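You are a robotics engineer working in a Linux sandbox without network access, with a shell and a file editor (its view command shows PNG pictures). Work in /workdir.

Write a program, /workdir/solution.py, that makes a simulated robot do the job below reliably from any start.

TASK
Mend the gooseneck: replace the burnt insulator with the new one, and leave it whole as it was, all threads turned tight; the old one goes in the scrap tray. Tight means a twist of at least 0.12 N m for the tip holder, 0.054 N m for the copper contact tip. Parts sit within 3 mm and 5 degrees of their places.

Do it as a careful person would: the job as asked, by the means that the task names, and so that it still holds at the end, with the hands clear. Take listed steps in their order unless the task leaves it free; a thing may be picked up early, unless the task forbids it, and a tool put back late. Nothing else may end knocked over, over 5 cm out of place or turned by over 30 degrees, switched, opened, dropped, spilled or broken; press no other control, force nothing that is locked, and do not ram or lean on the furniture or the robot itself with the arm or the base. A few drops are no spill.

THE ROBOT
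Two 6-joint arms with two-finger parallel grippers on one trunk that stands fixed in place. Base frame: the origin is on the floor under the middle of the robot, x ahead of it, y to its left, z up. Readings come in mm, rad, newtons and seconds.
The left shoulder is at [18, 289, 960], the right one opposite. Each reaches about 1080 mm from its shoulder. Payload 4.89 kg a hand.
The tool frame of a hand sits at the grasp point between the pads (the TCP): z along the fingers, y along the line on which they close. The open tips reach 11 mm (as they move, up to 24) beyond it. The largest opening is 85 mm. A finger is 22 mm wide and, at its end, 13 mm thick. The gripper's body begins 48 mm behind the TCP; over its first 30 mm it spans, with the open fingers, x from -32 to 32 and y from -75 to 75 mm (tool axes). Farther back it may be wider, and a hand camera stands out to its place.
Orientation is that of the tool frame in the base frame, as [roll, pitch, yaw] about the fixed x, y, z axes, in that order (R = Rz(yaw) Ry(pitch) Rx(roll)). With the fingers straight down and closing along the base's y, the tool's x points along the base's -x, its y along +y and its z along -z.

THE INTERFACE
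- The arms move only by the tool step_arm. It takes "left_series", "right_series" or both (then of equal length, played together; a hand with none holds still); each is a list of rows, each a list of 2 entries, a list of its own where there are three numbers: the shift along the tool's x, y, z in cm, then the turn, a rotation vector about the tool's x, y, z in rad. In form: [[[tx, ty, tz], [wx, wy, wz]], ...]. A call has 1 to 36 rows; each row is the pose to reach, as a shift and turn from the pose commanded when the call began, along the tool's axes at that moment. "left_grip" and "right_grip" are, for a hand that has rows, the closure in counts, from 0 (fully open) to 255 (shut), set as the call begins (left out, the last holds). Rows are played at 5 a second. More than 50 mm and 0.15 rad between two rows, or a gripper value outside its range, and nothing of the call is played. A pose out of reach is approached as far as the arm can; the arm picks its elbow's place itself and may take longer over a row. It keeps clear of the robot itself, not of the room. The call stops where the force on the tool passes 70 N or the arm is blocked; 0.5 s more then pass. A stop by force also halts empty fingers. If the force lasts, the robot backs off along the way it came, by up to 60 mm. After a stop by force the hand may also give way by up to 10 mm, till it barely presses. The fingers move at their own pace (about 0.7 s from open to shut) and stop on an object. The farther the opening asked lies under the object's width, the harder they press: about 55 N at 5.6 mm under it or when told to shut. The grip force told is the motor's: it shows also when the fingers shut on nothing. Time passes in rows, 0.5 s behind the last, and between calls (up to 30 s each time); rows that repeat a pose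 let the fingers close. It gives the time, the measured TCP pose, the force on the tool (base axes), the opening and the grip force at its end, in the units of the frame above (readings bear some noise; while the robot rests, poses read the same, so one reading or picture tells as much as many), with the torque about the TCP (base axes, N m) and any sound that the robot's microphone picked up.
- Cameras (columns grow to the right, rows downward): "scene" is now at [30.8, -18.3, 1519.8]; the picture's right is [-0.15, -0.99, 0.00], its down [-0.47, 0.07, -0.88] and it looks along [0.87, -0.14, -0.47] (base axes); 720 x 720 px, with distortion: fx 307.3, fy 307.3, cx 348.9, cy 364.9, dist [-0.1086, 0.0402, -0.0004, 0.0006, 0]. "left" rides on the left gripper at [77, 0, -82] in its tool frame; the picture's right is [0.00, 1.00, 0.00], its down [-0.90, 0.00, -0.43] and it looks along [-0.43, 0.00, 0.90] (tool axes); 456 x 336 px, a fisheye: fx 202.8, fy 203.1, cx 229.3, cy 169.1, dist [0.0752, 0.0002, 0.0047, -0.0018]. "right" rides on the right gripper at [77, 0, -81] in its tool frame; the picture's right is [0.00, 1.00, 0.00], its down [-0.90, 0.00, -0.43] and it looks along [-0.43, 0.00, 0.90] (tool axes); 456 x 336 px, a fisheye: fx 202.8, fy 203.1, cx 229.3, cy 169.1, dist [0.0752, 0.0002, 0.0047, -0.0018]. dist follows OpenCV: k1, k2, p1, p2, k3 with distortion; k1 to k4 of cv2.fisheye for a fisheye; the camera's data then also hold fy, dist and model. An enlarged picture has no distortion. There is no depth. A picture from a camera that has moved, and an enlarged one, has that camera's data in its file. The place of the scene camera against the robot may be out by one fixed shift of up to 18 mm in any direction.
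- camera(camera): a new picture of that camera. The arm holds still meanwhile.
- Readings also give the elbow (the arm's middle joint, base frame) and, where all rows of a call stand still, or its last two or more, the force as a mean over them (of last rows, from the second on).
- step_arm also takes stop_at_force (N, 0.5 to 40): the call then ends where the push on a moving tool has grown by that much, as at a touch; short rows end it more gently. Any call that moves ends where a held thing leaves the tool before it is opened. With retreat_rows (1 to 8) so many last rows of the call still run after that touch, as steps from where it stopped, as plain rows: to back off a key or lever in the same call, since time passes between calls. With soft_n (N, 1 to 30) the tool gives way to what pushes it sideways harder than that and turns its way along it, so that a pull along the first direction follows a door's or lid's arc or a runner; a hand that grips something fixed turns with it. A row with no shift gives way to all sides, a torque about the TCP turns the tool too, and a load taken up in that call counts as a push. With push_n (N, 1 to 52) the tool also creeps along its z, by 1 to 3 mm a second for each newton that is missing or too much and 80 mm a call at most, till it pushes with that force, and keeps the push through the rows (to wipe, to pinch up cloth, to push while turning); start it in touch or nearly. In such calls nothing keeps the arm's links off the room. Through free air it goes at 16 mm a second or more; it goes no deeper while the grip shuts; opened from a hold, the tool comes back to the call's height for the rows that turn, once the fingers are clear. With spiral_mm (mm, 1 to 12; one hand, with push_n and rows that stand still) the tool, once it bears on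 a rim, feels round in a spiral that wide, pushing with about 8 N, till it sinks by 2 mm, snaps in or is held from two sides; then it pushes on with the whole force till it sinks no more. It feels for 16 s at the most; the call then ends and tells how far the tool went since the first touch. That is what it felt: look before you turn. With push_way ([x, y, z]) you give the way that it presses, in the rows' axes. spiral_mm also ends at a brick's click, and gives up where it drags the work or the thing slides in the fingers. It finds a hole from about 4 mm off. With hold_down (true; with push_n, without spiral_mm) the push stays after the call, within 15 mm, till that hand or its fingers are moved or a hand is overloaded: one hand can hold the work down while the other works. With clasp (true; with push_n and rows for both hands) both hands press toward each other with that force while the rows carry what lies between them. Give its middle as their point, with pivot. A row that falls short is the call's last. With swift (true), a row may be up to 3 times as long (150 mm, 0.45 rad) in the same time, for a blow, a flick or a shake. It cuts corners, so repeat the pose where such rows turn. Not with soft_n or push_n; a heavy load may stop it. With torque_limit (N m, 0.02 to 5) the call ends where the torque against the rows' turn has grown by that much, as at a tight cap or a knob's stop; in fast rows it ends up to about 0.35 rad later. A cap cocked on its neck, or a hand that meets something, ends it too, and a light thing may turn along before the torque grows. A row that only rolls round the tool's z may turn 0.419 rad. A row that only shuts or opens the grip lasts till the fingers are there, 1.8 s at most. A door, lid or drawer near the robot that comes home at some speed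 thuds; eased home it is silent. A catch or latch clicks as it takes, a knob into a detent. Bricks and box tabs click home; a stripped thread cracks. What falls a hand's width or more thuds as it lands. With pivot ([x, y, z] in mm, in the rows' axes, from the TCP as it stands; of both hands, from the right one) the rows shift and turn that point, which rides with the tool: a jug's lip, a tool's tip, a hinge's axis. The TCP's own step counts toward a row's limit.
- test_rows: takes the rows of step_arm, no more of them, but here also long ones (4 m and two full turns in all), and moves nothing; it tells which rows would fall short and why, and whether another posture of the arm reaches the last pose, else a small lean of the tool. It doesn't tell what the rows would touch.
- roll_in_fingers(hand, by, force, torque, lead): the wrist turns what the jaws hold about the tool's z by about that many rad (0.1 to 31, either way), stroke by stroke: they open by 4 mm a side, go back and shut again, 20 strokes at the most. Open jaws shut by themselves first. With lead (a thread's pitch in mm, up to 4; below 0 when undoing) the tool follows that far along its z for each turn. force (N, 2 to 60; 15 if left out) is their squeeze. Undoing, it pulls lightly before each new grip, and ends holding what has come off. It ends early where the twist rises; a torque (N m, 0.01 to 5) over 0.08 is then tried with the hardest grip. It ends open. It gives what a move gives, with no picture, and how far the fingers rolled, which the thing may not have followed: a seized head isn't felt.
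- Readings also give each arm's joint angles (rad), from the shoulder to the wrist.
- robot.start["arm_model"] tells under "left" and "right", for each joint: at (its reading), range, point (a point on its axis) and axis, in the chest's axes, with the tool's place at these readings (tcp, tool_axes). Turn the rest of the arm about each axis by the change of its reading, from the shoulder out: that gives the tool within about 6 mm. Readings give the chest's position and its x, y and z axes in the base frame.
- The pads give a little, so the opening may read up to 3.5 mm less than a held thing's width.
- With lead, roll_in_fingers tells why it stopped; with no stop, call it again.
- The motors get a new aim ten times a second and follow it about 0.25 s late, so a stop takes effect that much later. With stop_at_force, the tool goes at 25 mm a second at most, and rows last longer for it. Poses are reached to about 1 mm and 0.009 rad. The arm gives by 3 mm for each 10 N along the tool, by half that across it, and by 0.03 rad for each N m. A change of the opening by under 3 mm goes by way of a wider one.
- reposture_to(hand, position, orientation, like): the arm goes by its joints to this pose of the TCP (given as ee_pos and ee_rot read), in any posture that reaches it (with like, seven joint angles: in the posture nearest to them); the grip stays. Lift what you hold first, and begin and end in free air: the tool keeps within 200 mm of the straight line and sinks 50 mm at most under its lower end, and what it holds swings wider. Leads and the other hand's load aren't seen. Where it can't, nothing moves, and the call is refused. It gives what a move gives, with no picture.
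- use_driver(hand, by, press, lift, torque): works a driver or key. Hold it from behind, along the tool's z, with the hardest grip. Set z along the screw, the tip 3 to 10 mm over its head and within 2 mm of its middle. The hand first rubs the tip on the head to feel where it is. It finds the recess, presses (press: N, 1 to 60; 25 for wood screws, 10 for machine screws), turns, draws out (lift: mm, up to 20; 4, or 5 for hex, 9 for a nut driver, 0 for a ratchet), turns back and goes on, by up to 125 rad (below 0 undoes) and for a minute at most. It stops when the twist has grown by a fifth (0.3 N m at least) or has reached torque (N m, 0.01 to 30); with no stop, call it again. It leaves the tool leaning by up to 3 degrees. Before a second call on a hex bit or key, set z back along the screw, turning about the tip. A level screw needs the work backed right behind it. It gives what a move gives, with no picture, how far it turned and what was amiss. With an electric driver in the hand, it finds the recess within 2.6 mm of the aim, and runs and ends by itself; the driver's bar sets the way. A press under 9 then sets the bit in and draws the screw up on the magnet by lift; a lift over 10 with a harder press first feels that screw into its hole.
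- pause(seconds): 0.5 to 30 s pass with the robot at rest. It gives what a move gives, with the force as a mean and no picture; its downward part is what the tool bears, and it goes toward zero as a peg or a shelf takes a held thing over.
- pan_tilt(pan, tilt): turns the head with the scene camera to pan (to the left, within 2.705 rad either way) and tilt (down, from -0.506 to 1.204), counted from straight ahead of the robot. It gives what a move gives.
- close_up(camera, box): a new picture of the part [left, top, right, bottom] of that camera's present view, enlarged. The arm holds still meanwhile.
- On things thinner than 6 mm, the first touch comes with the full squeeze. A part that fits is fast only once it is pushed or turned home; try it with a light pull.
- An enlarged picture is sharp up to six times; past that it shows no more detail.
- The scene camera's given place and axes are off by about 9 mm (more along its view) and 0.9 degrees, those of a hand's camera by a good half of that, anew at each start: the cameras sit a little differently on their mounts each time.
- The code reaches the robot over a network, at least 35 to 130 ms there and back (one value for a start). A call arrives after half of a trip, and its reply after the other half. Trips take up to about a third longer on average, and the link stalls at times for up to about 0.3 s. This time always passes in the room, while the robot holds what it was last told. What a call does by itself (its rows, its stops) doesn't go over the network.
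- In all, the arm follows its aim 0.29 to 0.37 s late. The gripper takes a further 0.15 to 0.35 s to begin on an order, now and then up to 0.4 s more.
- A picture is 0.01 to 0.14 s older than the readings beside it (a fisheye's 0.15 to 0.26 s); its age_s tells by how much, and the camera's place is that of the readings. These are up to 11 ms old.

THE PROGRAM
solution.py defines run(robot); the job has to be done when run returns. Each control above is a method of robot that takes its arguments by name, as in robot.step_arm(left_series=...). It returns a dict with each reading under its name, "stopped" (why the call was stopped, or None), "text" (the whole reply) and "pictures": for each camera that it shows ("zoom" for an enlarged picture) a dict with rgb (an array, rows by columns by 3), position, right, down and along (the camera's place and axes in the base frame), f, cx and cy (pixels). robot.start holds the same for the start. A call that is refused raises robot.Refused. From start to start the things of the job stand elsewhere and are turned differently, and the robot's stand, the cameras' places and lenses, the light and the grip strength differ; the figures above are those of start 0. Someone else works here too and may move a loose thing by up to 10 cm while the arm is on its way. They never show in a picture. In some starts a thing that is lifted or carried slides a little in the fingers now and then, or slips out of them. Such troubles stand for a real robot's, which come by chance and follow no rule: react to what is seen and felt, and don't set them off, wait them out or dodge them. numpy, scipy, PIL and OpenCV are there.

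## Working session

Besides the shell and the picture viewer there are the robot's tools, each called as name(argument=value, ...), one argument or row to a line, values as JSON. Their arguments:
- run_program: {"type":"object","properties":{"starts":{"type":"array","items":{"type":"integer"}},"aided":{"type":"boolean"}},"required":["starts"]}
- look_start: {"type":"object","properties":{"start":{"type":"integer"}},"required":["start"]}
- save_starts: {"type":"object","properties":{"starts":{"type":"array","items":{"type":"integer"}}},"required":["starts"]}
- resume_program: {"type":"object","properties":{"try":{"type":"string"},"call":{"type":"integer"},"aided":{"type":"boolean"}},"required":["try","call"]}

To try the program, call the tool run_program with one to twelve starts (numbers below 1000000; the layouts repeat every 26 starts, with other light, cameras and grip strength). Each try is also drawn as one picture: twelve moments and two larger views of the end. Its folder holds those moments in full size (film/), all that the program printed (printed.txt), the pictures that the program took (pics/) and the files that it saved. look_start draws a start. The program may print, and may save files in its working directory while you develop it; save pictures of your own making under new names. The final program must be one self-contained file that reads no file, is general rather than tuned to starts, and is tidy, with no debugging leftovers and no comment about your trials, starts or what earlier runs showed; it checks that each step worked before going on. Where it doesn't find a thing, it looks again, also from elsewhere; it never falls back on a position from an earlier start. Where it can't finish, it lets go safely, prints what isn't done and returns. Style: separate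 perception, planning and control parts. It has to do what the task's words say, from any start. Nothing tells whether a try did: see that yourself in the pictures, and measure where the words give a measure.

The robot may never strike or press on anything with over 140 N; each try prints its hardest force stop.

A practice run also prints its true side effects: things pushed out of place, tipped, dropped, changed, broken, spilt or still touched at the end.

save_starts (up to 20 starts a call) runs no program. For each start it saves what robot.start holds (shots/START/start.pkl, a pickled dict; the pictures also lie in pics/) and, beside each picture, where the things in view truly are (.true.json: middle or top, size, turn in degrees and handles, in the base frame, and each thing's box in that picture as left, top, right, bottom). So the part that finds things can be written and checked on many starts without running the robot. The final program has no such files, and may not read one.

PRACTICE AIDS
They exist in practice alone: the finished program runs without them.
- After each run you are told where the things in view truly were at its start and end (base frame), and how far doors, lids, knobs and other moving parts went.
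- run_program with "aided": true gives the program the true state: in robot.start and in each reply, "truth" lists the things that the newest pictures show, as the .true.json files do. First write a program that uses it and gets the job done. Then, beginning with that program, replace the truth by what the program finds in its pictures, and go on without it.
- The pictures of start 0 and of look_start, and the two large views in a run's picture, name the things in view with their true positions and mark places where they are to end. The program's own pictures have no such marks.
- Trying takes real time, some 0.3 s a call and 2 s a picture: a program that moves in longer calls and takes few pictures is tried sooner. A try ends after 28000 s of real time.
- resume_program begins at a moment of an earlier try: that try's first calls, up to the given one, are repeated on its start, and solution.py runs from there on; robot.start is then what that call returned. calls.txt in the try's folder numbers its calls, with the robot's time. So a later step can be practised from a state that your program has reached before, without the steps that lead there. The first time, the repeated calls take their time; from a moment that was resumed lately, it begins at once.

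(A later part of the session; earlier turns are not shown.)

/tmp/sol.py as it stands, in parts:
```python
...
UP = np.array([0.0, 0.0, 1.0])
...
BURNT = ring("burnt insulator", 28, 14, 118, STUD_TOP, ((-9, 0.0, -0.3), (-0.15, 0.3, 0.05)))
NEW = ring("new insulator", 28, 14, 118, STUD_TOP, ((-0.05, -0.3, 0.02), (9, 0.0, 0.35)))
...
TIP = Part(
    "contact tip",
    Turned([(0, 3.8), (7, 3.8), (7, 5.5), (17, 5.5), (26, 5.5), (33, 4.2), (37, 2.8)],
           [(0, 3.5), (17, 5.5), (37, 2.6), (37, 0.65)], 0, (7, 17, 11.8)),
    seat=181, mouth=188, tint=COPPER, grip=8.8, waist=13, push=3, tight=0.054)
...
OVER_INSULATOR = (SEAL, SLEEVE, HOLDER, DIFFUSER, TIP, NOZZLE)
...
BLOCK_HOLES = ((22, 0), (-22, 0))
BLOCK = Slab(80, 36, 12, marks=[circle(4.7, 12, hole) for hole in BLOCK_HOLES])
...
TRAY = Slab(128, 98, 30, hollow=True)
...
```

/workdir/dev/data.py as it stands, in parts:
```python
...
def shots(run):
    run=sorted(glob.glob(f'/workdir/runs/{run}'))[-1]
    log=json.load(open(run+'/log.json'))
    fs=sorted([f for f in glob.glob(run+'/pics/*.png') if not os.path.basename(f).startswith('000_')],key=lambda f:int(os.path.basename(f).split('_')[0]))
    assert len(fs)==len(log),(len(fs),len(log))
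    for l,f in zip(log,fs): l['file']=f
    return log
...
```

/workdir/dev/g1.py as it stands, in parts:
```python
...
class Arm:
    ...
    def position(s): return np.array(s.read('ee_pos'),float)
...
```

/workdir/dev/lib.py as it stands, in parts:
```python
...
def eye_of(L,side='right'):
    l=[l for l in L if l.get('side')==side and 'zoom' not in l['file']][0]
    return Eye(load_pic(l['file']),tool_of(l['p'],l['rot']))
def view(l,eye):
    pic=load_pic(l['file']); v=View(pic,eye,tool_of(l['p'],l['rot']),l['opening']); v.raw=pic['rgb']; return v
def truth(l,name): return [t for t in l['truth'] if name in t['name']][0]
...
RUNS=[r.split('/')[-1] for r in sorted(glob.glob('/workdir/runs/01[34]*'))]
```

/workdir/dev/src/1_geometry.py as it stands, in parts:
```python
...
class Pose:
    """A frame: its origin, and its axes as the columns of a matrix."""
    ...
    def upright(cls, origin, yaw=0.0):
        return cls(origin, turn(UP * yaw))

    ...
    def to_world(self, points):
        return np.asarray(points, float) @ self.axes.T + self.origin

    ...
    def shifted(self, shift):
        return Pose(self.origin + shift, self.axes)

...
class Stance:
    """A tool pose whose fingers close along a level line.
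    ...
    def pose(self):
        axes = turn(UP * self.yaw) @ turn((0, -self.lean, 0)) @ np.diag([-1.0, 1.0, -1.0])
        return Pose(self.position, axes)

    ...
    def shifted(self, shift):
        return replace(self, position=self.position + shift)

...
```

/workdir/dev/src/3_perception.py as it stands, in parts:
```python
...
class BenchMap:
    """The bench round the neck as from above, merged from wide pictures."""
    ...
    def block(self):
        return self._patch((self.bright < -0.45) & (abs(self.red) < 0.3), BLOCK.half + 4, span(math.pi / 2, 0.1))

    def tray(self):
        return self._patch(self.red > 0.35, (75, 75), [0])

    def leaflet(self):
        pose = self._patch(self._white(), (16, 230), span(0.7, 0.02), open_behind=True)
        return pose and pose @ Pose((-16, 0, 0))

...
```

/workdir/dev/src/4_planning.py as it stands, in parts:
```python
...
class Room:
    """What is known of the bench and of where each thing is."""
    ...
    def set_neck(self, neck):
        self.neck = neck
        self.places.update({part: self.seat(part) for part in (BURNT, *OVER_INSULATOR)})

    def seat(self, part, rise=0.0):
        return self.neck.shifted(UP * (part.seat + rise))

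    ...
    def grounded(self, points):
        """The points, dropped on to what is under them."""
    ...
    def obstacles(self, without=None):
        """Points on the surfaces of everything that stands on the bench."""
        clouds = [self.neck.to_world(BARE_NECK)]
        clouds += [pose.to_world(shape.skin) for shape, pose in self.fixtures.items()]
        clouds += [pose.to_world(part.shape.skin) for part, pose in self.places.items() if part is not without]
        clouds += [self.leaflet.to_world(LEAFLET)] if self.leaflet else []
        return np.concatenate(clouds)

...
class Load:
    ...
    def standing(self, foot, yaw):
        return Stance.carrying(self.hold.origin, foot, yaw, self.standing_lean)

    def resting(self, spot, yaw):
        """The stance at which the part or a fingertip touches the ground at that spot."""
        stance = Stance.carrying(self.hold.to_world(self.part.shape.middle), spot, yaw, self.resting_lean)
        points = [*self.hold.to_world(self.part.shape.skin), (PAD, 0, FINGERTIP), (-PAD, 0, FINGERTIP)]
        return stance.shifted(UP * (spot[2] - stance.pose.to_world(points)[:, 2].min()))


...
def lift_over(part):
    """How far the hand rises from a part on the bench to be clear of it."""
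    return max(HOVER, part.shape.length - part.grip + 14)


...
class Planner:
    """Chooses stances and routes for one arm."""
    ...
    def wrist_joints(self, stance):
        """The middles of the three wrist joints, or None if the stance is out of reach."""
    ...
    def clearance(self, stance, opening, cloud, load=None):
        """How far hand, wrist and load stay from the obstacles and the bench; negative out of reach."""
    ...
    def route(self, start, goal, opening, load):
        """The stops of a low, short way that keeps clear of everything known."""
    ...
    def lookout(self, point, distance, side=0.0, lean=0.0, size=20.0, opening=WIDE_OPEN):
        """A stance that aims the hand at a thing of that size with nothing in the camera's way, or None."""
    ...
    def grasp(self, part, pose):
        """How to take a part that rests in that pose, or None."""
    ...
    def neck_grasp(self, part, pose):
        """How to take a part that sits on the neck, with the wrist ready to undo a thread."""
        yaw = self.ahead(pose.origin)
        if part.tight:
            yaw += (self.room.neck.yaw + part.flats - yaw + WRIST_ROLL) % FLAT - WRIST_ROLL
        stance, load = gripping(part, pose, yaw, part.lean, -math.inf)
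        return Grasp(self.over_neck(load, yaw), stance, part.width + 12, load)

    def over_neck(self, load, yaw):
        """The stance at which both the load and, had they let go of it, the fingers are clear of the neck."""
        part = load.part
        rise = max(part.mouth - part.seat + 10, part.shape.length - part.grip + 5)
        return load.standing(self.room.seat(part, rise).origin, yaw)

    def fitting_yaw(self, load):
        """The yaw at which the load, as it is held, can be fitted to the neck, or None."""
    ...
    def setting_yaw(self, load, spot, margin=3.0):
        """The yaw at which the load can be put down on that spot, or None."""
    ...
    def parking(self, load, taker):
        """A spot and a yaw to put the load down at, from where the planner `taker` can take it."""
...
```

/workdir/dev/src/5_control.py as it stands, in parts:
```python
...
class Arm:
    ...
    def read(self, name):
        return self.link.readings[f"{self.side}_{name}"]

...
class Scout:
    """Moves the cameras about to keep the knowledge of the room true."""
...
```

```bash
cd /workdir/dev; cat g1.py | head -330; cat data.py; cat u5.py; ls /workdir/runs | tail -30
```

```text
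import math, json
import numpy as np, cv2
from scipy.spatial.transform import Rotation
np.set_printoptions(precision=1, suppress=True, linewidth=150)
UP=np.array([0,0,1.])
class Trouble(Exception): pass
def attitude(yaw,lean=0.0):
    return Rotation.from_euler('yz',[-lean,yaw]).as_matrix()@np.diag([-1.,1,-1])
def at(xy,z): return np.array([xy[0],xy[1],z],float)
class Link:
    def __init__(s,robot):
        s.robot=robot; s.state=robot.start; s.truth={}; s.log=[]; s.n=0; s.note(robot.start)
    def note(s,r):
        for t in r.get('truth',[]) or []: s.truth[t['name']]=t
    def call(s,name,**kw):
        r=getattr(s.robot,name)(**kw); s.n+=1
        if 'right_ee_pos' in r: s.state=r
        s.note(r)
        for l in r['text'].split('\n'):
            if l.startswith('heard'): print('   t',s.state['t'],l)
        return r
class Arm:
    def __init__(s,link,side):
        s.link=link; s.side=side; s.yaw=0.0; s.lean=0.0; s.resync()
    def read(s,k): return s.link.state[f'{s.side}_{k}']
    @property
    def position(s): return np.array(s.read('ee_pos'),float)
    @property
    def rotation(s): return Rotation.from_euler('xyz',s.read('ee_rot')).as_matrix()
    def resync(s):
        s.aim=s.position; s.aim_R=R=s.rotation
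        yaw=math.atan2(-R[0,1],R[1,1]); s.yaw+=(yaw-s.yaw+math.pi)%(2*math.pi)-math.pi
    def play(s,rows,**o):
        if 'grip' in o: o[s.side+'_grip']=int(np.clip(round((85.2-o.pop('grip'))*3),0,255))
        return s.link.call('step_arm',**{s.side+'_series':[[[float(v)/10 for v in d],[float(v) for v in w]] for d,w in rows]},**o)
    def move(s,p,yaw=None,lean=None,pace=40,ease=True,**o):
        p=np.array(p,float); yaw=s.yaw if yaw is None else yaw; lean=s.lean if lean is None else lean
        while True:
            d=p-s.aim; L=max(np.linalg.norm(d),1e-6); A=math.hypot(yaw-s.yaw,lean-s.lean)
            big=min(pace/L,0.13/max(A,1e-6),1); f=[1.0]; sm=min(big,3/L) if ease else big
            while f[-1]-sm>1e-6: f.append(f[-1]-sm); sm=min(big,sm*2.2)
            f=f[::-1]; part=len(f)>22 and A>2.8 or len(f)>36; f=f[:22 if A>2.8 else 36]
            Rs=[attitude(s.yaw+k*(yaw-s.yaw),s.lean+k*(lean-s.lean)) for k in f]
            r=s.play([(s.aim_R.T@d*k,Rotation.from_matrix(s.aim_R.T@R).as_rotvec()) for k,R in zip(f,Rs)],**o); o.pop('grip',None)
            s.aim=s.aim+d*f[-1]; s.aim_R=Rs[-1]; s.yaw+=f[-1]*(yaw-s.yaw); s.lean+=f[-1]*(lean-s.lean)
            if r['stopped'] or 'soft_n' in o:
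                s.resync()
                if r['stopped'] and 'as much as was asked' not in r['stopped']: raise Trouble(r['stopped'])
                if r['stopped']: return True
            if not part: return False
    def settle(s,p,tol=0.6):
        for k in range(4):
            e=s.position-p
            if abs(e[:2]).max()<tol and abs(e[2])<0.9: break
            s.move(s.aim-e*(1 if k==0 else 0.7),ease=False)
    def width(s,w): s.play([((0,0,0),(0,0,0))],grip=w)
    def roll(s,a,pitch=0,rate=0.41,wait=0,**o):
        n=int(math.ceil(abs(a)/rate)); dz=pitch*a/2/math.pi
        r=s.play([((0,0,0),(0,0,0))]*wait+[((0,0,dz*k/n),(0,0,a*k/n)) for k in range(1,n+1)],**o)
        if r['stopped']:
            q=s.read('joint angles'); s.yaw=q[0]-q[6]; s.resync()
        else:
            s.aim=s.aim+s.aim_R[:,2]*dz; s.aim_R=s.aim_R@Rotation.from_rotvec([0,0,a]).as_matrix(); s.yaw-=a
            if 'push_n' in o: s.aim=s.position
        return r
    def press(s,force,spiral=3):
        r=s.play([((0,0,0),(0,0,0))]*3,push_n=force,spiral_mm=spiral,push_way=[float(v) for v in s.aim_R.T@-UP]); s.resync(); return r
    def torque(s,n=4):
        return np.mean([s.link.call('pause',seconds=0.5)[s.side+'_torque'][2] for _ in range(n)])
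    def proj(s,P):
        R=s.rotation; c=s.position+R@np.array([77,0,-81.5]); M=R@np.array([[0,1,0],[-0.9028,0,-0.43],[-0.43,0,0.9028]]).T
        v=M.T@(np.array(P,float)-c); r=math.hypot(v[0],v[1])+1e-9; th=math.atan2(r,v[2]); td=th*(1+0.075*th*th)
        return np.array([229+203*td*v[0]/r,169+203*td*v[1]/r])
    def shot(s,tag,P=None,half=40):
        if P is None: r=s.link.call('camera',camera=s.side)
        else:
            u=np.clip(s.proj(P),half,[456-half,336-half]); r=s.link.call('close_up',camera=s.side,box=[int(round(v)) for v in (u[0]-half,u[1]-half,u[0]+half,u[1]+half)])
        s.link.log.append(dict(tag=tag,side=s.side,t=s.link.state['t'],p=s.read('ee_pos'),rot=s.read('ee_rot'),opening=s.read('opening'),truth=r.get('truth')))
    def show(s,tag): print(f"{tag}: t={s.link.state['t']} p={s.position} yaw={s.yaw:.2f} F={s.read('force')} open={s.read('opening')} gf={s.read('gripper_force')}")
STROKE=5*math.pi/3
class Job:
    def __init__(s,robot):
        s.k=Link(robot); s.R=Arm(s.k,'right'); s.L=Arm(s.k,'left'); s.N=s.T('nozzle')[:2]; s.spots=[]
    def thing(s,name): return [t for k,t in s.k.truth.items() if name in k][0]
    def T(s,name): return np.array(s.thing(name)['centre'],float)
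    def travel(s,A,p,yaw=0.0,lean=0.0,hi=965,**o):
        hi=max(hi,p[2])
        if A.aim[2]<hi-1: A.move(at(A.aim,hi),ease=False)
        A.move(at(p,hi),yaw,lean,ease=hi==p[2],**o)
        if hi>p[2]: A.move(p)
    def inhand(s,A,name,tag):
        A.shot(f'hand {name} {tag}',A.position+A.rotation@[0,0,12],45 if name!='nozzle' else 70)
        t=s.thing(name); d=A.rotation.T@(np.array(t['centre'])-A.position)
        if tag=='0': s.ref=d; s.tilt=t['tilt']
        elif np.abs(d-s.ref).max()>1.3 or abs(t['tilt']-s.tilt)>1:
            print('SLIDE',name,tag,'t',s.k.state['t'],s.ref,'->',d,'tilt',s.tilt,t['tilt'],'open',A.read('opening'),'at',t['centre'])
            if np.abs(d-s.ref).max()>25:
                A.shot('dropped'); s.k.call('camera',camera='scene'); s.k.log.append(dict(tag='scene')); raise Trouble('dropped')
    def spot(s,clear):
        busy=[(s.T('new')[:2],60)]+s.spots
        C=[s.N+[dx,dy] for dx in(-110,-40,30) for dy in range(-380,100,20) if dx==-110 or dy<-310]
        C=[c for c in C if all(np.linalg.norm(c-b)>max(clear,r) for b,r in busy)]
        c=min(C,key=lambda c:np.linalg.norm(c-s.N-([0,-400] if clear>100 else 0))); s.spots.append((c,clear)); return c
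    def put(s,A,name,P,z,w,hi=965,lean=0.0):
        s.travel(A,at(P,z+14),0,lean,hi); s.inhand(A,name,'put'); A.move(at(P,z-8),pace=2,ease=False,stop_at_force=3); 
        A.width(w+14); A.move(A.aim+UP*(50 if lean==0 else 70)); A.shot('placed '+name,s.T(name),45 if lean==0 else 70); t=s.thing(name)
        if t['tilt']>2 or np.linalg.norm(t['centre'][:2]-P)>3: print('BAD PUT',t,P)
    def take(s,A,name,w,dz,hi=965,lean=0.0):
        for k in range(3):
            P=s.T(name); z=s.thing(name)['foot_top_z'][0]+dz
            s.travel(A,at(P,z+50+20*(lean>0)),0,lean,hi if k==0 else 830,grip=w+18); A.shot('wide '+name); A.shot('hover '+name,P,45 if lean==0 else 70); Q=s.T(name)
            if np.linalg.norm(P-Q)<2.5: break
            print('MOVED',name,P,Q,'t',s.k.state['t'],s.thing(name))
        p=at(Q,z)
        if A.move(p,pace=8,stop_at_force=6): A.show('hit on way to '+name)
        A.settle(p); A.width(w-7); 
        if abs(A.read('opening')-w)>1.2: A.show('odd grip '+name); print(s.thing(name))
        s.inhand(A,name,'0')
    def off(s,name,w,z,lift,hi=965):
        A=s.R; s.travel(A,at(s.N,hi),hi=hi,grip=w+12); A.shot('neck '+name,at(s.N,z-20),45); A.move(at(s.N,z),pace=15); A.settle(at(s.N,z)); A.width(w-7); s.inhand(A,name,'0')
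        A.move(at(s.N,z+lift),pace=5,soft_n=2); s.inhand(A,name,'lifted')
    def fit(s,name,w,zrim,zseat,force=5,hi=965,lean=0.0,yaw=0.0):
        A=s.R; p=at(s.N,zrim+4); s.travel(A,p,yaw,lean,hi); A.settle(p); s.inhand(A,name,'fit'); t0=s.k.state['t']
        r=A.press(force); print(f'fit {name}: dz={A.position[2]-zseat:.1f} dxy={A.position[:2]-s.N} dt={s.k.state["t"]-t0:.0f}',r['stopped'][28:70] if r['stopped'] else None, s.thing(name)['centre'],s.thing(name)['tilt'])
    def undo(s,name,w,z,yaw0,hi):
        A=s.R; s.travel(A,at(s.N,hi),0,0,hi,grip=w+12); A.shot('neck '+name,at(s.N,z-20),45); A.roll(-yaw0); A.move(at(s.N,z),pace=15)
        for k in range(8):
            if k: A.roll(STROKE,wait=4,grip=w+10)
            A.settle(at(s.N,z),0.7); A.width(w-7)
            if k==0:
                A.roll(-0.06,rate=0.03); print('break',name,round(A.torque(),3),A.read('opening')); A.roll(0.06-STROKE,1.25)
            else: A.roll(-STROKE,1.25)
            z+=1.25*STROKE/2/math.pi
            if k<3: continue
            if k==3: s.inhand(A,name,'0')
            z0=A.position[2]; p=A.aim.copy()
            if not A.move(p+UP*6,pace=1.5,ease=False,stop_at_force=5) and A.position[2]-z0>4: break
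            A.move(p,ease=False)
        print('undone',name,k+1); A.move(A.aim+UP*6,pace=3); s.inhand(A,name,'lifted')
    def screw(s,name,w,limit):
        A=s.R; z=A.position[2]; total=0
        for k in range(8):
            if k: A.roll(-STROKE,wait=4,grip=w+10); A.settle(at(s.N,z),0.7); A.width(w-7)
            y0=A.yaw
            r=A.roll(STROKE,0,rate=0.3,push_n=3,torque_limit=limit) if k==0 else A.roll(STROKE,1.25,rate=0.3,torque_limit=limit)
            total+=y0-A.yaw; z-=1.25*(y0-A.yaw)/2/math.pi
            if r['stopped']: break
        out=[round(A.torque(3),2)]
        for j in range(4): A.roll(0.06,rate=0.03); out.append(round(A.torque(3),2))
        print('screwed',name,'total',round(total,1),[float(v) for v in out],'open',A.read('opening'),s.thing(name)['centre'],s.thing(name)['yaw'],'t',s.k.state['t']); A.width(w+10)
    def run(s):
        R,L,N=s.R,s.L,s.N; LEAN=0.35
        R.move(at(N+[-150,-120],1100)); R.shot('survey'); R.shot('survey',at(N+[0,-100],760),110)
        C=N+[-60,-50]
        for yaw in(0,1.57,-1.57,-2.5,0):
            R.move(at(C,1005),yaw); R.shot('calib wide'); R.shot('calib',at(N,900),70)
        R.move(at(N+[-60,0],960),0,LEAN); R.shot('calib',at(N,900),90)
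        R.move(at(N,1000),0,LEAN,grip=45); R.shot('neck nozzle',at(N,920),70); R.move(at(N,935),pace=15); R.settle(at(N,935)); R.width(20); s.inhand(R,'nozzle','0')
        R.move(at(N,1030),pace=6,soft_n=3); s.inhand(R,'nozzle','lifted'); R.show('pulled')
        s.put(R,'nozzle',s.spot(115),935-132,27,1030,LEAN)
        s.undo('copper',12,954,-2.618+math.pi/3*0,990)
        B=s.T('block')[:2]; s.travel(R,at(B,830),hi=975); R.shot('block',at(B,752),60); t=s.thing('block'); B=s.T('block')[:2]-22*np.array([math.cos(math.radians(t['yaw'])),math.sin(math.radians(t['yaw']))])
        s.put(R,'copper',B,779,12,830)
        s.off('diffuser',20,932,30); s.put(R,'diffuser',s.spot(60),766,20)
        s.undo('holder',17,921.5,-2.094,965); s.put(R,'holder',s.spot(60),766,17)
        s.off('sleeve',20,905.7,30,945); s.put(R,'sleeve',s.spot(60),766,20,945)
        s.off('green',20,897.3,38,945); s.put(R,'green',s.spot(60),766,20,945)
        s.off('burnt',27,883.5,52,945); s.put(R,'burnt',np.array([N[0]-110,20.]) if N[1]<-100 else N+[-110,110],766,27,945)
        s.take(R,'new',27,25.5,945); s.fit('new',27,930,883.5,hi=945); R.width(40)
        s.take(R,'green',20,25.5,945); s.fit('green',20,930,897.5,hi=945); R.width(32)
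        s.take(R,'sleeve',20,25.5,945); s.fit('sleeve',20,930,905.5,hi=945); R.width(32)
        s.take(R,'holder',17,25.5,945); s.fit('holder',17,930,927,3,945,yaw=2.7); s.screw('holder',17,0.2)
        s.take(R,'diffuser',20,25.5); s.fit('diffuser',20,954,931.5); R.width(32)
        s.take(R,'copper',12,33); s.fit('copper',12,961,959,3,970,yaw=2.7); s.screw('copper',12,0.12)
        s.take(R,'nozzle',27,63,990,LEAN); s.fit('nozzle',27,1023,935,20,1030,LEAN); R.width(45); R.move(at(N,1010)); R.shot('done',at(N,900),70)
        R.move(at(N+[-200,-250],1100),0,0)
        s.take(L,'burnt',27,25.5,1000); P=s.T('tray'); s.travel(L,at(P,830),0,0.0,hi=830); L.shot('tray'); s.put(L,'burnt',s.T('tray')[:2],770,27,830); L.move(L.aim+[-100,0,200])
def run(robot):
    j=Job(robot)
    try: j.run()
    except Trouble as e: print('TROUBLE',e)
    finally: json.dump(j.k.log,open('log.json','w'))
import glob, json, os, re, numpy as np
from PIL import Image, ImageDraw
def load_pic(f):
    d=json.load(open(f[:-4]+'.json')); d['rgb']=np.array(Image.open(f).convert('RGB'))
    for k in('position','right','down','along'): d[k]=np.array(d[k],float)
    return d
def shots(run):
    run=sorted(glob.glob(f'/workdir/runs/{run}'))[-1]
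    log=json.load(open(run+'/log.json'))
    fs=sorted([f for f in glob.glob(run+'/pics/*.png') if not os.path.basename(f).startswith('000_')],key=lambda f:int(os.path.basename(f).split('_')[0]))
    assert len(fs)==len(log),(len(fs),len(log))
    for l,f in zip(log,fs): l['file']=f
    return log
def sheet(ims,labels,S=300,C=6,out='/tmp/m.png'):
    W=Image.new('RGB',(S*C,S*((len(ims)+C-1)//C)))
    for i,(im,l) in enumerate(zip(ims,labels)):
        if isinstance(im,str): im=Image.open(im).convert('RGB')
        elif isinstance(im,np.ndarray): im=Image.fromarray(im)
        k=S/max(im.size); im=im.resize((int(im.width*k),int(im.height*k)),Image.LANCZOS)
        ImageDraw.Draw(im).text((3,3),l,fill=(255,255,0)); W.paste(im,(i%C*S,i//C*S))
    W.save(out)
from lib import *
M=pickle.load(open('mounts.pkl','rb')); ims=[];lab=[]
for run in [r for r in RUNS if r>'014']:
    L=shots(run); eye=eye_of(L); N=np.r_[truth(L[0],'nozzle')['centre'][:2],740]; eye.error=M[run]; neck=Pose.upright(N,-math.pi/2)
    for l in L:
        w=l['tag'].split()
        if w[0]!='found': continue
        part=KEY[w[1]]; t=truth(l,w[1]); c=np.array(t['centre'],float)
        if not 735<c[2]<790: continue
        v=view(l,eye); t0=time.time()
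        g=np.r_[c[:2]+[11,-17],740]+lattice(span(90,2),span(90,2),[0]); on=(abs(neck.to_local(g)[:,:2]-PLATE.middle[:2])<PLATE.half).all(1); g[on,2]+=6.2
        wood=np.median(v.colours(g[v.sees(g)&~on]),0)
        C=candidates(v,part,g,wood); s=[round(float(v.agreement(part.shape,p)[0]),2) for p in C]
        e=C[0].to_world(part.shape.middle)-c if C else None
        print(run,w[1],'tilt',t['tilt'],'z',c[2],'grain',round(v.grain(c),2),'err',e,C and round(math.degrees(math.acos(np.clip(C[0].axis[2],-1,1)))),s,round(time.time()-t0,1))
        ims.append(draw(v,part.shape if C else None,C[0] if C else None)); lab.append(run+w[1])
sheet(ims,lab,300,7)
004_start1
005_start1
006_start2
007_start1
008_start1
009_start1
010_start1
011_start1
012_start1
012_start2
012_start4
013_start0
013_start15
013_start16
013_start18
013_start2
013_start20
013_start21
013_start23
013_start3
013_start5
013_start7
013_start8
014_start1
014_start11
014_start12
014_start13
014_start14
014_start24
014_start9
```

```bash
cd /workdir/dev; cat u2.py | head -40; python - <<'E'
import pickle
s=pickle.load(open('/workdir/shots/0/start.pkl','rb'))
print({k:(v if k not in('pictures','text','arm_model') else '...') for k,v in s.items()})
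print(s['arm_model']['right'])
import json,glob
print(open(glob.glob('/workdir/shots/0/pics/*scene.true.json')[0]).read()[:3000])
E
```

```text
from lib import *
M=pickle.load(open('mounts.pkl','rb'))
ims=[];lab=[]
for run in RUNS:
    L=shots(run); eye=eye_of(L); N=np.r_[truth(L[0],'nozzle')['centre'][:2],740]; eye.error=M[run]; neck=Pose.upright(N,-math.pi/2)
    V=[view(l,eye) for l in L if l['tag'] in('survey','calib wide') and 'zoom' not in l['file']]; t1=time.time()
    m=BenchMap(V,neck); b,tr,lf,w=m.block(),m.tray(),m.leaflet(),m.white_spot()
    f=lambda p: None if p is None else (p.origin[:2]-N[:2],round(p.yaw,2))
    print(run,'block',f(b),'tray',f(tr),'leaf',f(lf),'white',None if w is None else w.origin-truth(L[0],'new')['centre'],'front',round(m.inland[100,150]),round(m.inland[100,0]),round(time.time()-t1,1))
    print('      ',b and f(find_fixture(V,BLOCK,b,20)),tr and f(find_fixture(V,TRAY,tr,50)),[f(find_fixture([view(l,eye)],BLOCK,b,20)) for l in L if l['tag']=='block'])
    ims+= [np.uint8(np.clip(m.elbow_room*3,0,255))[...,None].repeat(3,2)]; lab+=[run]
sheet(ims,lab,380,5)
{'stopped': None, 'text': '...', 't': 0.0, 'left_ee_pos': [547.2, 122.0, 1139.4], 'left_ee_rot': [-3.141, 0.0, -3.142], 'left_force': [-0.5, -0.8, 0.4], 'left_torque': [-0.01, 0.01, 0.02], 'left_opening': 85.3, 'left_gripper_force': 0.1, 'left_joint angles': [0.311, 0.148, 0.0, 1.419, 1.567, 1.571, 0.311], 'left_elbow': [117.9, 391.9, 1381.1], 'right_ee_pos': [499.0, -254.9, 1183.6], 'right_ee_rot': [3.141, 0.0, 3.142], 'right_force': [-0.1, 0.3, 0.8], 'right_torque': [0.0, 0.0, 0.0], 'right_opening': 85.2, 'right_gripper_force': 0.0, 'right_joint angles': [0.07, -0.094, 0.0, 1.555, 1.463, 1.571, 0.07], 'right_elbow': [22.3, -414.8, 1380.5], 'chest position': [0.0, 0.1, 960.0], 'chest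 axes': [[1.0, -0.0004, 0.0], [0.0004, 1.0, 0.0], [0.0, 0.0, 1.0]], 'head pan, tilt': [-0.155, 0.494], 'pictures': '...', 'arm_model': '...'}
{'at': [0.07016, -0.0939, 0.0, 1.55596, 1.46206, 1.5708, 0.07069], 'range': [[-2.96706, 2.96706], [-1.65806, 1.95477], [0.0, 0.0], [0.03491, 2.86234], [-1.15192, 4.76475], [-2.96706, 2.96706], [-3.05433, 3.05433]], 'point': [[60.0, -420.0, 0.0], [50.3, -282.3, 0.0], [50.3, -282.3, 0.0], [19.7, -415.8, 423.1], [408.5, -388.5, 465.7], [399.6, -261.8, 465.7], [499.3, -254.8, 365.7]], 'axis': [[0.0, 0.0, 1.0], [-0.0701, 0.9975, 0.0], [0.0, 0.0, 0.0], [-0.0701, 0.9975, 0.0], [0.0701, -0.9975, 0.0], [-0.9975, -0.0701, 0.0], [0.0, 0.0001, -1.0]], 'slides': [False, False, False, False, False, False, False], 'tcp': [499.3, -254.8, 223.6], 'tool_axes': [[-1.0, 0.0004, 0.0], [0.0004, 1.0, 0.0001], [0.0, 0.0001, -1.0]]}
{"time_s": 0.0, "things": [{"name": "new insulator", "centre": [793.0, -211.0, 747.0], "size": [28.0, 27.0, 14.0], "yaw": -23.0, "tilt": 0, "foot_top_z": [740.0, 754.0], "box": [364, 445, 372, 454]}, {"name": "long nozzle", "centre": [890.0, -140.0, 916.0], "size": [27.0, 26.0, 88.0], "yaw": -90.0, "tilt": 0, "foot_top_z": [872.0, 960.0], "box": [340, 383, 348, 408]}, {"name": "burnt insulator", "centre": [890.0, -140.0, 865.0], "size": [28.0, 27.0, 14.0], "yaw": -90.0, "tilt": 0, "foot_top_z": [858.0, 872.0], "box": [340, 407, 348, 411]}, {"name": "neck scrap", "top": [890.0, 210.0, 744.0], "size": [124.0, 94.0], "yaw": -90.0}]}
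```

```bash
cd /workdir/dev; cat > u6.py <<'E'
from lib import *
M=pickle.load(open('mounts.pkl','rb'))
def make(run):
    L=shots(run); eye=eye_of(L); N=np.r_[truth(L[0],'nozzle')['centre'][:2],740]; eye.error=M[run]; neck=Pose.upright(N,-math.pi/2)
    V=[view(l,eye) for l in L if l['tag'] in('survey','calib wide') and 'zoom' not in l['file']]
    room=Room(); room.set_neck(neck); room.map=BenchMap(V,neck); room.leaflet=room.map.leaflet()
    room.fixtures[BLOCK]=room.map.block(); room.fixtures[TRAY]=room.map.tray()
    c=[truth(l,'new')['centre'] for l in L if any('new' in t['name'] for t in l.get('truth') or [])][0]
    room.places[NEW]=Pose(np.r_[c[:2],740])
    return room,N
def show(s): return f"({s.position[0]:.0f},{s.position[1]:.0f},{s.position[2]:.0f} y{s.yaw:.2f} l{s.lean:.2f})"
if __name__=='__main__':
  for run in RUNS[int(sys.argv[1]):int(sys.argv[2])]:
    room,N=make(run); R=Planner(room,np.array([60,-420,960.])); Lp=Planner(room,np.array([60,420,960.]))
    print('==',run,N,'new',room.places[NEW].origin-N,'leaf',room.leaflet and (room.leaflet.origin-N,round(room.leaflet.yaw,2)))
    cur=Stance(np.array([620,-130,1130.]),0,0.1); V=len(sys.argv)>3
    def go(goal,op,load=None,P=R,tag=''):
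        global cur
        t=time.time(); r=P.route(cur,goal,op,load); dt=time.time()-t
        if V or len(r)>3 or dt>2 or P.wrist_joints(goal) is None: print('   route',tag,f'{dt:.1f}s',*[show(s) for s in r], 'UNREACH'*(P.wrist_joints(goal) is None))
        cur=goal
    for side,lean in Scout.SIDES_AND_LEANS:
        s=R.lookout(N+100*UP,165,side,lean,size=250)
        if s: go(s,85,tag='survey')
        else: print('no lookout',side,lean)
    for part in (*OVER_INSULATOR[::-1],BURNT):
        g=R.neck_grasp(part,room.places[part]); go(g.hover,g.opening,tag=part.name)
        c=R.clearance(g.stance,g.opening,room.obstacles(part))
        if part is TIP:
            b=room.fixtures[BLOCK]; mouth=b.to_world((*BLOCK_HOLES[0],12)); yaw=R.setting_yaw(g.load,mouth-5*UP,0); print('  tip yaw',yaw); st=g.load.standing(mouth-5*UP,yaw); go(st.shifted(UP*15),12,g.load)
            room.places[part]=st.pose@g.load.hold; cur=st.shifted(UP*45); continue
        t=time.time(); spot,yaw=R.parking(g.load,Lp if part is BURNT else R); dt=time.time()-t
        st=g.load.resting(spot,yaw); go(st.shifted(UP*HOVER),part.width,g.load,tag='park'); room.places[part]=st.pose@g.load.hold; cur=st.shifted(UP*lift_over(part))
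        print('  ',part.name,'grasp',show(g.stance),f'cl {c:.1f}','park',spot-N,show(st),f'{dt:.1f}s')
    for part in (NEW,*OVER_INSULATOR):
        t=time.time(); g=R.grasp(part,room.places[part]); dt=time.time()-t
        if g is None: print('NO GRASP',part.name); continue
        go(g.hover,g.opening,tag='fetch'); yaw=R.fitting_yaw(g.load)
        print('  ',part.name,'grasp',show(g.stance),g.opening,'fit yaw',yaw and round(yaw,2),f'{dt:.1f}s')
        if yaw is not None:
            go(g.load.standing(room.seat(part,part.mouth-part.seat+10).origin,yaw),part.width,g.load,tag='fit'); cur=R.over_neck(g.load,yaw)
        room.places[part]=room.seat(part)
    g=Lp.grasp(BURNT,room.places[BURNT]); print('  left grasp',g and show(g.stance), g and Lp.setting_yaw(g.load,room.grounded(room.fixtures[TRAY].origin),0))
E
python u6.py 0 1 v; python u6.py 1 3
```

```text
== 013_start0 [ 890. -140.  740.] new [-97. -71.   0.] leaf (array([244.  , -35.68,   0.  ]), -0.02)
   route survey 0.0s (794,-157,973 y0.17 l0.63) 
   route survey 0.0s (900,-196,995 y1.74 l0.35) 
   route survey 0.7s (900,-196,1020 y1.74 l0.35) (783,-186,1020 y2.27 l0.00) (837,-121,1020 y2.79 l-0.35) (837,-121,995 y2.79 l-0.35) 
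   route survey 0.3s (837,-121,1020 y2.79 l-0.35) (867,-144,1020 y0.17 l0.14) (867,-144,1003 y0.17 l0.14) 
   route survey 0.0s (866,-89,995 y-1.14 l0.35) 
   route survey 0.7s (866,-89,1020 y-1.14 l0.35) (780,-156,1020 y-1.79 l0.07) (864,-162,1020 y-2.45 l-0.21) (864,-162,1001 y-2.45 l-0.21) 
   route gas nozzle 0.0s (882,-141,1030 y0.17 l0.35) 
   route park 1.6s (851,-147,1114 y0.17 l0.35) (852,-48,931 y-0.53 l0.35) (879,-64,847 y-0.53 l0.35) 
   gas nozzle grasp (882,-141,934 y0.17 l0.35) cl 7.0 park [-4. 72.  0.] (879,-64,802 y-0.53 l0.35) 0.0s
   route contact tip 4.8s (879,-64,980 y-0.53 l0.35) (716,-167,984 y-1.58 l0.17) (890,-140,987 y-2.62 l-0.00) 
  tip yaw -0.1320683219810631
   route  0.9s (912,-398,900 y-0.13 l-0.00) (912,-398,795 y-0.13 l-0.00) 
   route gas diffuser 0.3s (912,-398,980 y-0.13 l-0.00) (890,-140,980 y0.17 l-0.00) (890,-140,964 y0.17 l-0.00) 
   route park 0.6s (890,-140,980 y0.17 l-0.00) (814,-296,980 y-0.01 l-0.00) (814,-296,811 y-0.01 l-0.00) 
   gas diffuser grasp (890,-140,932 y0.17 l0.00) cl 5.5 park [ -76. -156.    0.] (814,-296,766 y-0.01 l-0.00) 0.5s
   route tip holder 0.8s (814,-296,980 y-0.01 l-0.00) (890,-140,980 y-2.09 l-0.00) (890,-140,957 y-2.09 l-0.00) 
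   route park 0.8s (814,40,920 y0.40 l-0.00) (814,40,811 y0.40 l-0.00) 
   tip holder grasp (890,-140,922 y-2.09 l0.00) cl 2.2 park [-76. 180.   0.] (814,40,766 y0.40 l-0.00) 0.7s
   route steel sleeve 0.2s (814,40,960 y0.40 l-0.00) (890,-140,960 y0.17 l-0.00) (890,-140,940 y0.17 l-0.00) 
   route park 1.1s (754,-268,880 y0.07 l0.00) (970,-320,820 y-0.04 l-0.00) (970,-320,811 y-0.04 l-0.00) 
   steel sleeve grasp (890,-140,906 y0.17 l0.00) cl 3.7 park [  80. -180.    0.] (970,-320,766 y-0.04 l-0.00) 0.7s
   route green ring 0.7s (970,-320,820 y-0.04 l-0.00) (754,-268,880 y0.07 l0.00) (890,-140,940 y0.17 l-0.00) 
   route park 0.6s (890,-140,960 y0.17 l-0.00) (778,-140,960 y0.20 l-0.00) (778,-140,811 y0.20 l-0.00) 
   green ring grasp (890,-140,898 y0.17 l0.00) cl 0.1 park [-112.    0.    0.] (778,-140,766 y0.20 l-0.00) 0.7s
   route burnt insulator 0.4s (778,-140,960 y0.20 l-0.00) (890,-140,960 y0.17 l-0.00) (890,-140,940 y0.17 l-0.00) 
   route park 1.6s (686,-97,890 y0.32 l0.00) (802,112,840 y0.47 l-0.00) (802,112,811 y0.47 l-0.00) 
   burnt insulator grasp (890,-140,884 y0.17 l0.00) cl 3.9 park [-88. 252.   0.] (802,112,766 y0.47 l-0.00) 2.3s
   route fetch 0.3s (802,112,820 y0.47 l-0.00) (793,-211,820 y0.10 l0.00) (793,-211,811 y0.10 l0.00) 
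   new insulator grasp (793,-211,766 y0.10 l0.00) 46.0 fit yaw 0.17 0.2s
   route fit 0.3s (793,-211,960 y0.10 l0.00) (890,-140,960 y0.17 l-0.00) (890,-140,940 y0.17 l-0.00) 
   route fetch 0.4s (890,-140,960 y0.17 l-0.00) (778,-140,960 y0.20 l0.00) (778,-140,811 y0.20 l0.00) 
   green ring grasp (778,-140,766 y0.20 l0.00) 38.0 fit yaw 0.17 0.3s
   route fit 0.3s (778,-140,960 y0.20 l0.00) (890,-140,960 y0.17 l-0.00) (890,-140,940 y0.17 l-0.00) 
   route fetch 0.9s (754,-268,880 y0.07 l0.00) (970,-320,820 y-0.04 l0.00) (970,-320,811 y-0.04 l0.00) 
   steel sleeve grasp (970,-320,766 y-0.04 l0.00) 38.0 fit yaw 0.17 0.2s
   route fit 0.7s (970,-320,820 y-0.04 l0.00) (754,-268,880 y0.07 l0.00) (890,-140,940 y0.17 l-0.00) 
   route fetch 0.3s (890,-140,960 y0.17 l-0.00) (814,40,960 y0.40 l0.00) (814,40,811 y0.40 l0.00) 
   tip holder grasp (814,40,766 y0.40 l0.00) 34.7 fit yaw 2.97 0.1s
   route fit 0.5s (814,40,960 y0.40 l0.00) (890,-140,960 y2.97 l-0.00) (890,-140,940 y2.97 l-0.00) 
   route fetch 0.7s (890,-140,980 y2.97 l-0.00) (814,-296,980 y-0.01 l0.00) (814,-296,811 y-0.01 l0.00) 
   gas diffuser grasp (814,-296,766 y-0.01 l0.00) 38.0 fit yaw 0.17 0.3s
   route fit 0.4s (814,-296,980 y-0.01 l0.00) (890,-140,980 y0.17 l-0.00) (890,-140,964 y0.17 l-0.00) 
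   route fetch 0.4s (890,-140,980 y0.17 l-0.00) (912,-398,980 y-0.13 l0.00) (912,-398,825 y-0.13 l0.00) 
   contact tip grasp (912,-398,780 y-0.13 l0.00) 23.8 fit yaw 2.97 0.7s
   route fit 0.9s (912,-398,980 y-0.13 l0.00) (890,-140,980 y2.97 l-0.00) (890,-140,971 y2.97 l-0.00) 
   route fetch 1.4s (716,-167,984 y1.22 l0.18) (879,-64,980 y-0.53 l0.35) (879,-64,869 y-0.53 l0.35) 
   gas nozzle grasp (879,-64,802 y-0.53 l0.35) 45.0 fit yaw 0.17 0.1s
   route fit 0.4s (879,-64,1040 y-0.53 l0.35) (882,-141,1040 y0.17 l0.35) (882,-141,1030 y0.17 l0.35) 
  left grasp (802,112,766 y-0.23 l0.00) -0.046023388109205754
== 013_start15 [790. -90. 740.] new [-151. -109.    0.] leaf (array([164.81,  17.03,   0.  ]), -0.32)
   route park 2.3s (752,-100,1114 y0.26 l0.35) (751,-1,931 y-0.44 l0.35) (778,-14,847 y-0.44 l0.35) 
   gas nozzle grasp (782,-92,934 y0.26 l0.35) cl 7.1 park [-4. 72.  0.] (778,-14,802 y-0.44 l0.35) 0.0s
  tip yaw -0.08240263176508239
   gas diffuser grasp (790,-90,932 y0.26 l0.00) cl 5.3 park [-88. -24.   0.] (702,-114,766 y0.26 l-0.00) 0.3s
   route park 4.1s (906,-90,860 y-0.56 l-0.00) (906,-90,811 y-0.56 l-0.00) 
   tip holder grasp (790,-90,922 y-2.09 l0.00) cl 2.2 park [116.   0.   0.] (906,-90,766 y-0.56 l-0.00) 0.4s
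   steel sleeve grasp (790,-90,906 y0.26 l0.00) cl 3.8 park [ -76. -156.    0.] (714,-246,766 y0.06 l-0.00) 0.2s
   green ring grasp (790,-90,898 y0.26 l0.00) cl 0.0 park [-76. 180.   0.] (714,90,766 y0.50 l-0.00) 0.2s
   route park 2.3s (790,-90,1030 y0.26 l-0.00) (786,114,901 y0.48 l-0.00) (786,114,811 y0.48 l-0.00) 
   burnt insulator grasp (790,-90,884 y0.26 l0.00) cl 3.8 park [ -4. 204.   0.] (786,114,766 y0.48 l-0.00) 0.4s
   new insulator grasp (639,-199,766 y0.15 l0.00) 46.0 fit yaw 0.26 0.3s
   green ring grasp (714,90,766 y0.50 l0.00) 38.0 fit yaw 0.26 0.3s
   steel sleeve grasp (714,-246,766 y0.06 l0.00) 38.0 fit yaw 0.26 0.3s
   route fetch 2.5s (906,-90,860 y-0.56 l0.00) (906,-90,811 y-0.56 l0.00) 
   tip holder grasp (906,-90,766 y-0.56 l0.00) 34.7 fit yaw 3.06 0.1sTraceback (most recent call last):
  File "/workdir/dev/u6.py", line 41, in <module>
    go(g.load.standing(room.seat(part,part.mouth-part.seat+10).origin,yaw),part.width,g.load,tag='fit'); cur=R.over_neck(g.load,yaw)
    ~~^^^^^^^^^^^^^^^^^^^^^^^^^^^^^^^^^^^^^^^^^^^^^^^^^^^^^^^^^^^^^^^^^^^^^^^^^^^^^^^^^^^^^^^^^^^^^^^^^
  File "/workdir/dev/u6.py", line 19, in go
    t=time.time(); r=P.route(cur,goal,op,load); dt=time.time()-t
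                     ~~~~~~~^^^^^^^^^^^^^^^^^^
  File "/tmp/sol.py", line 991, in route
    raise Trouble("there is no clear way for the arm")
lib.Trouble: there is no clear way for the arm
```

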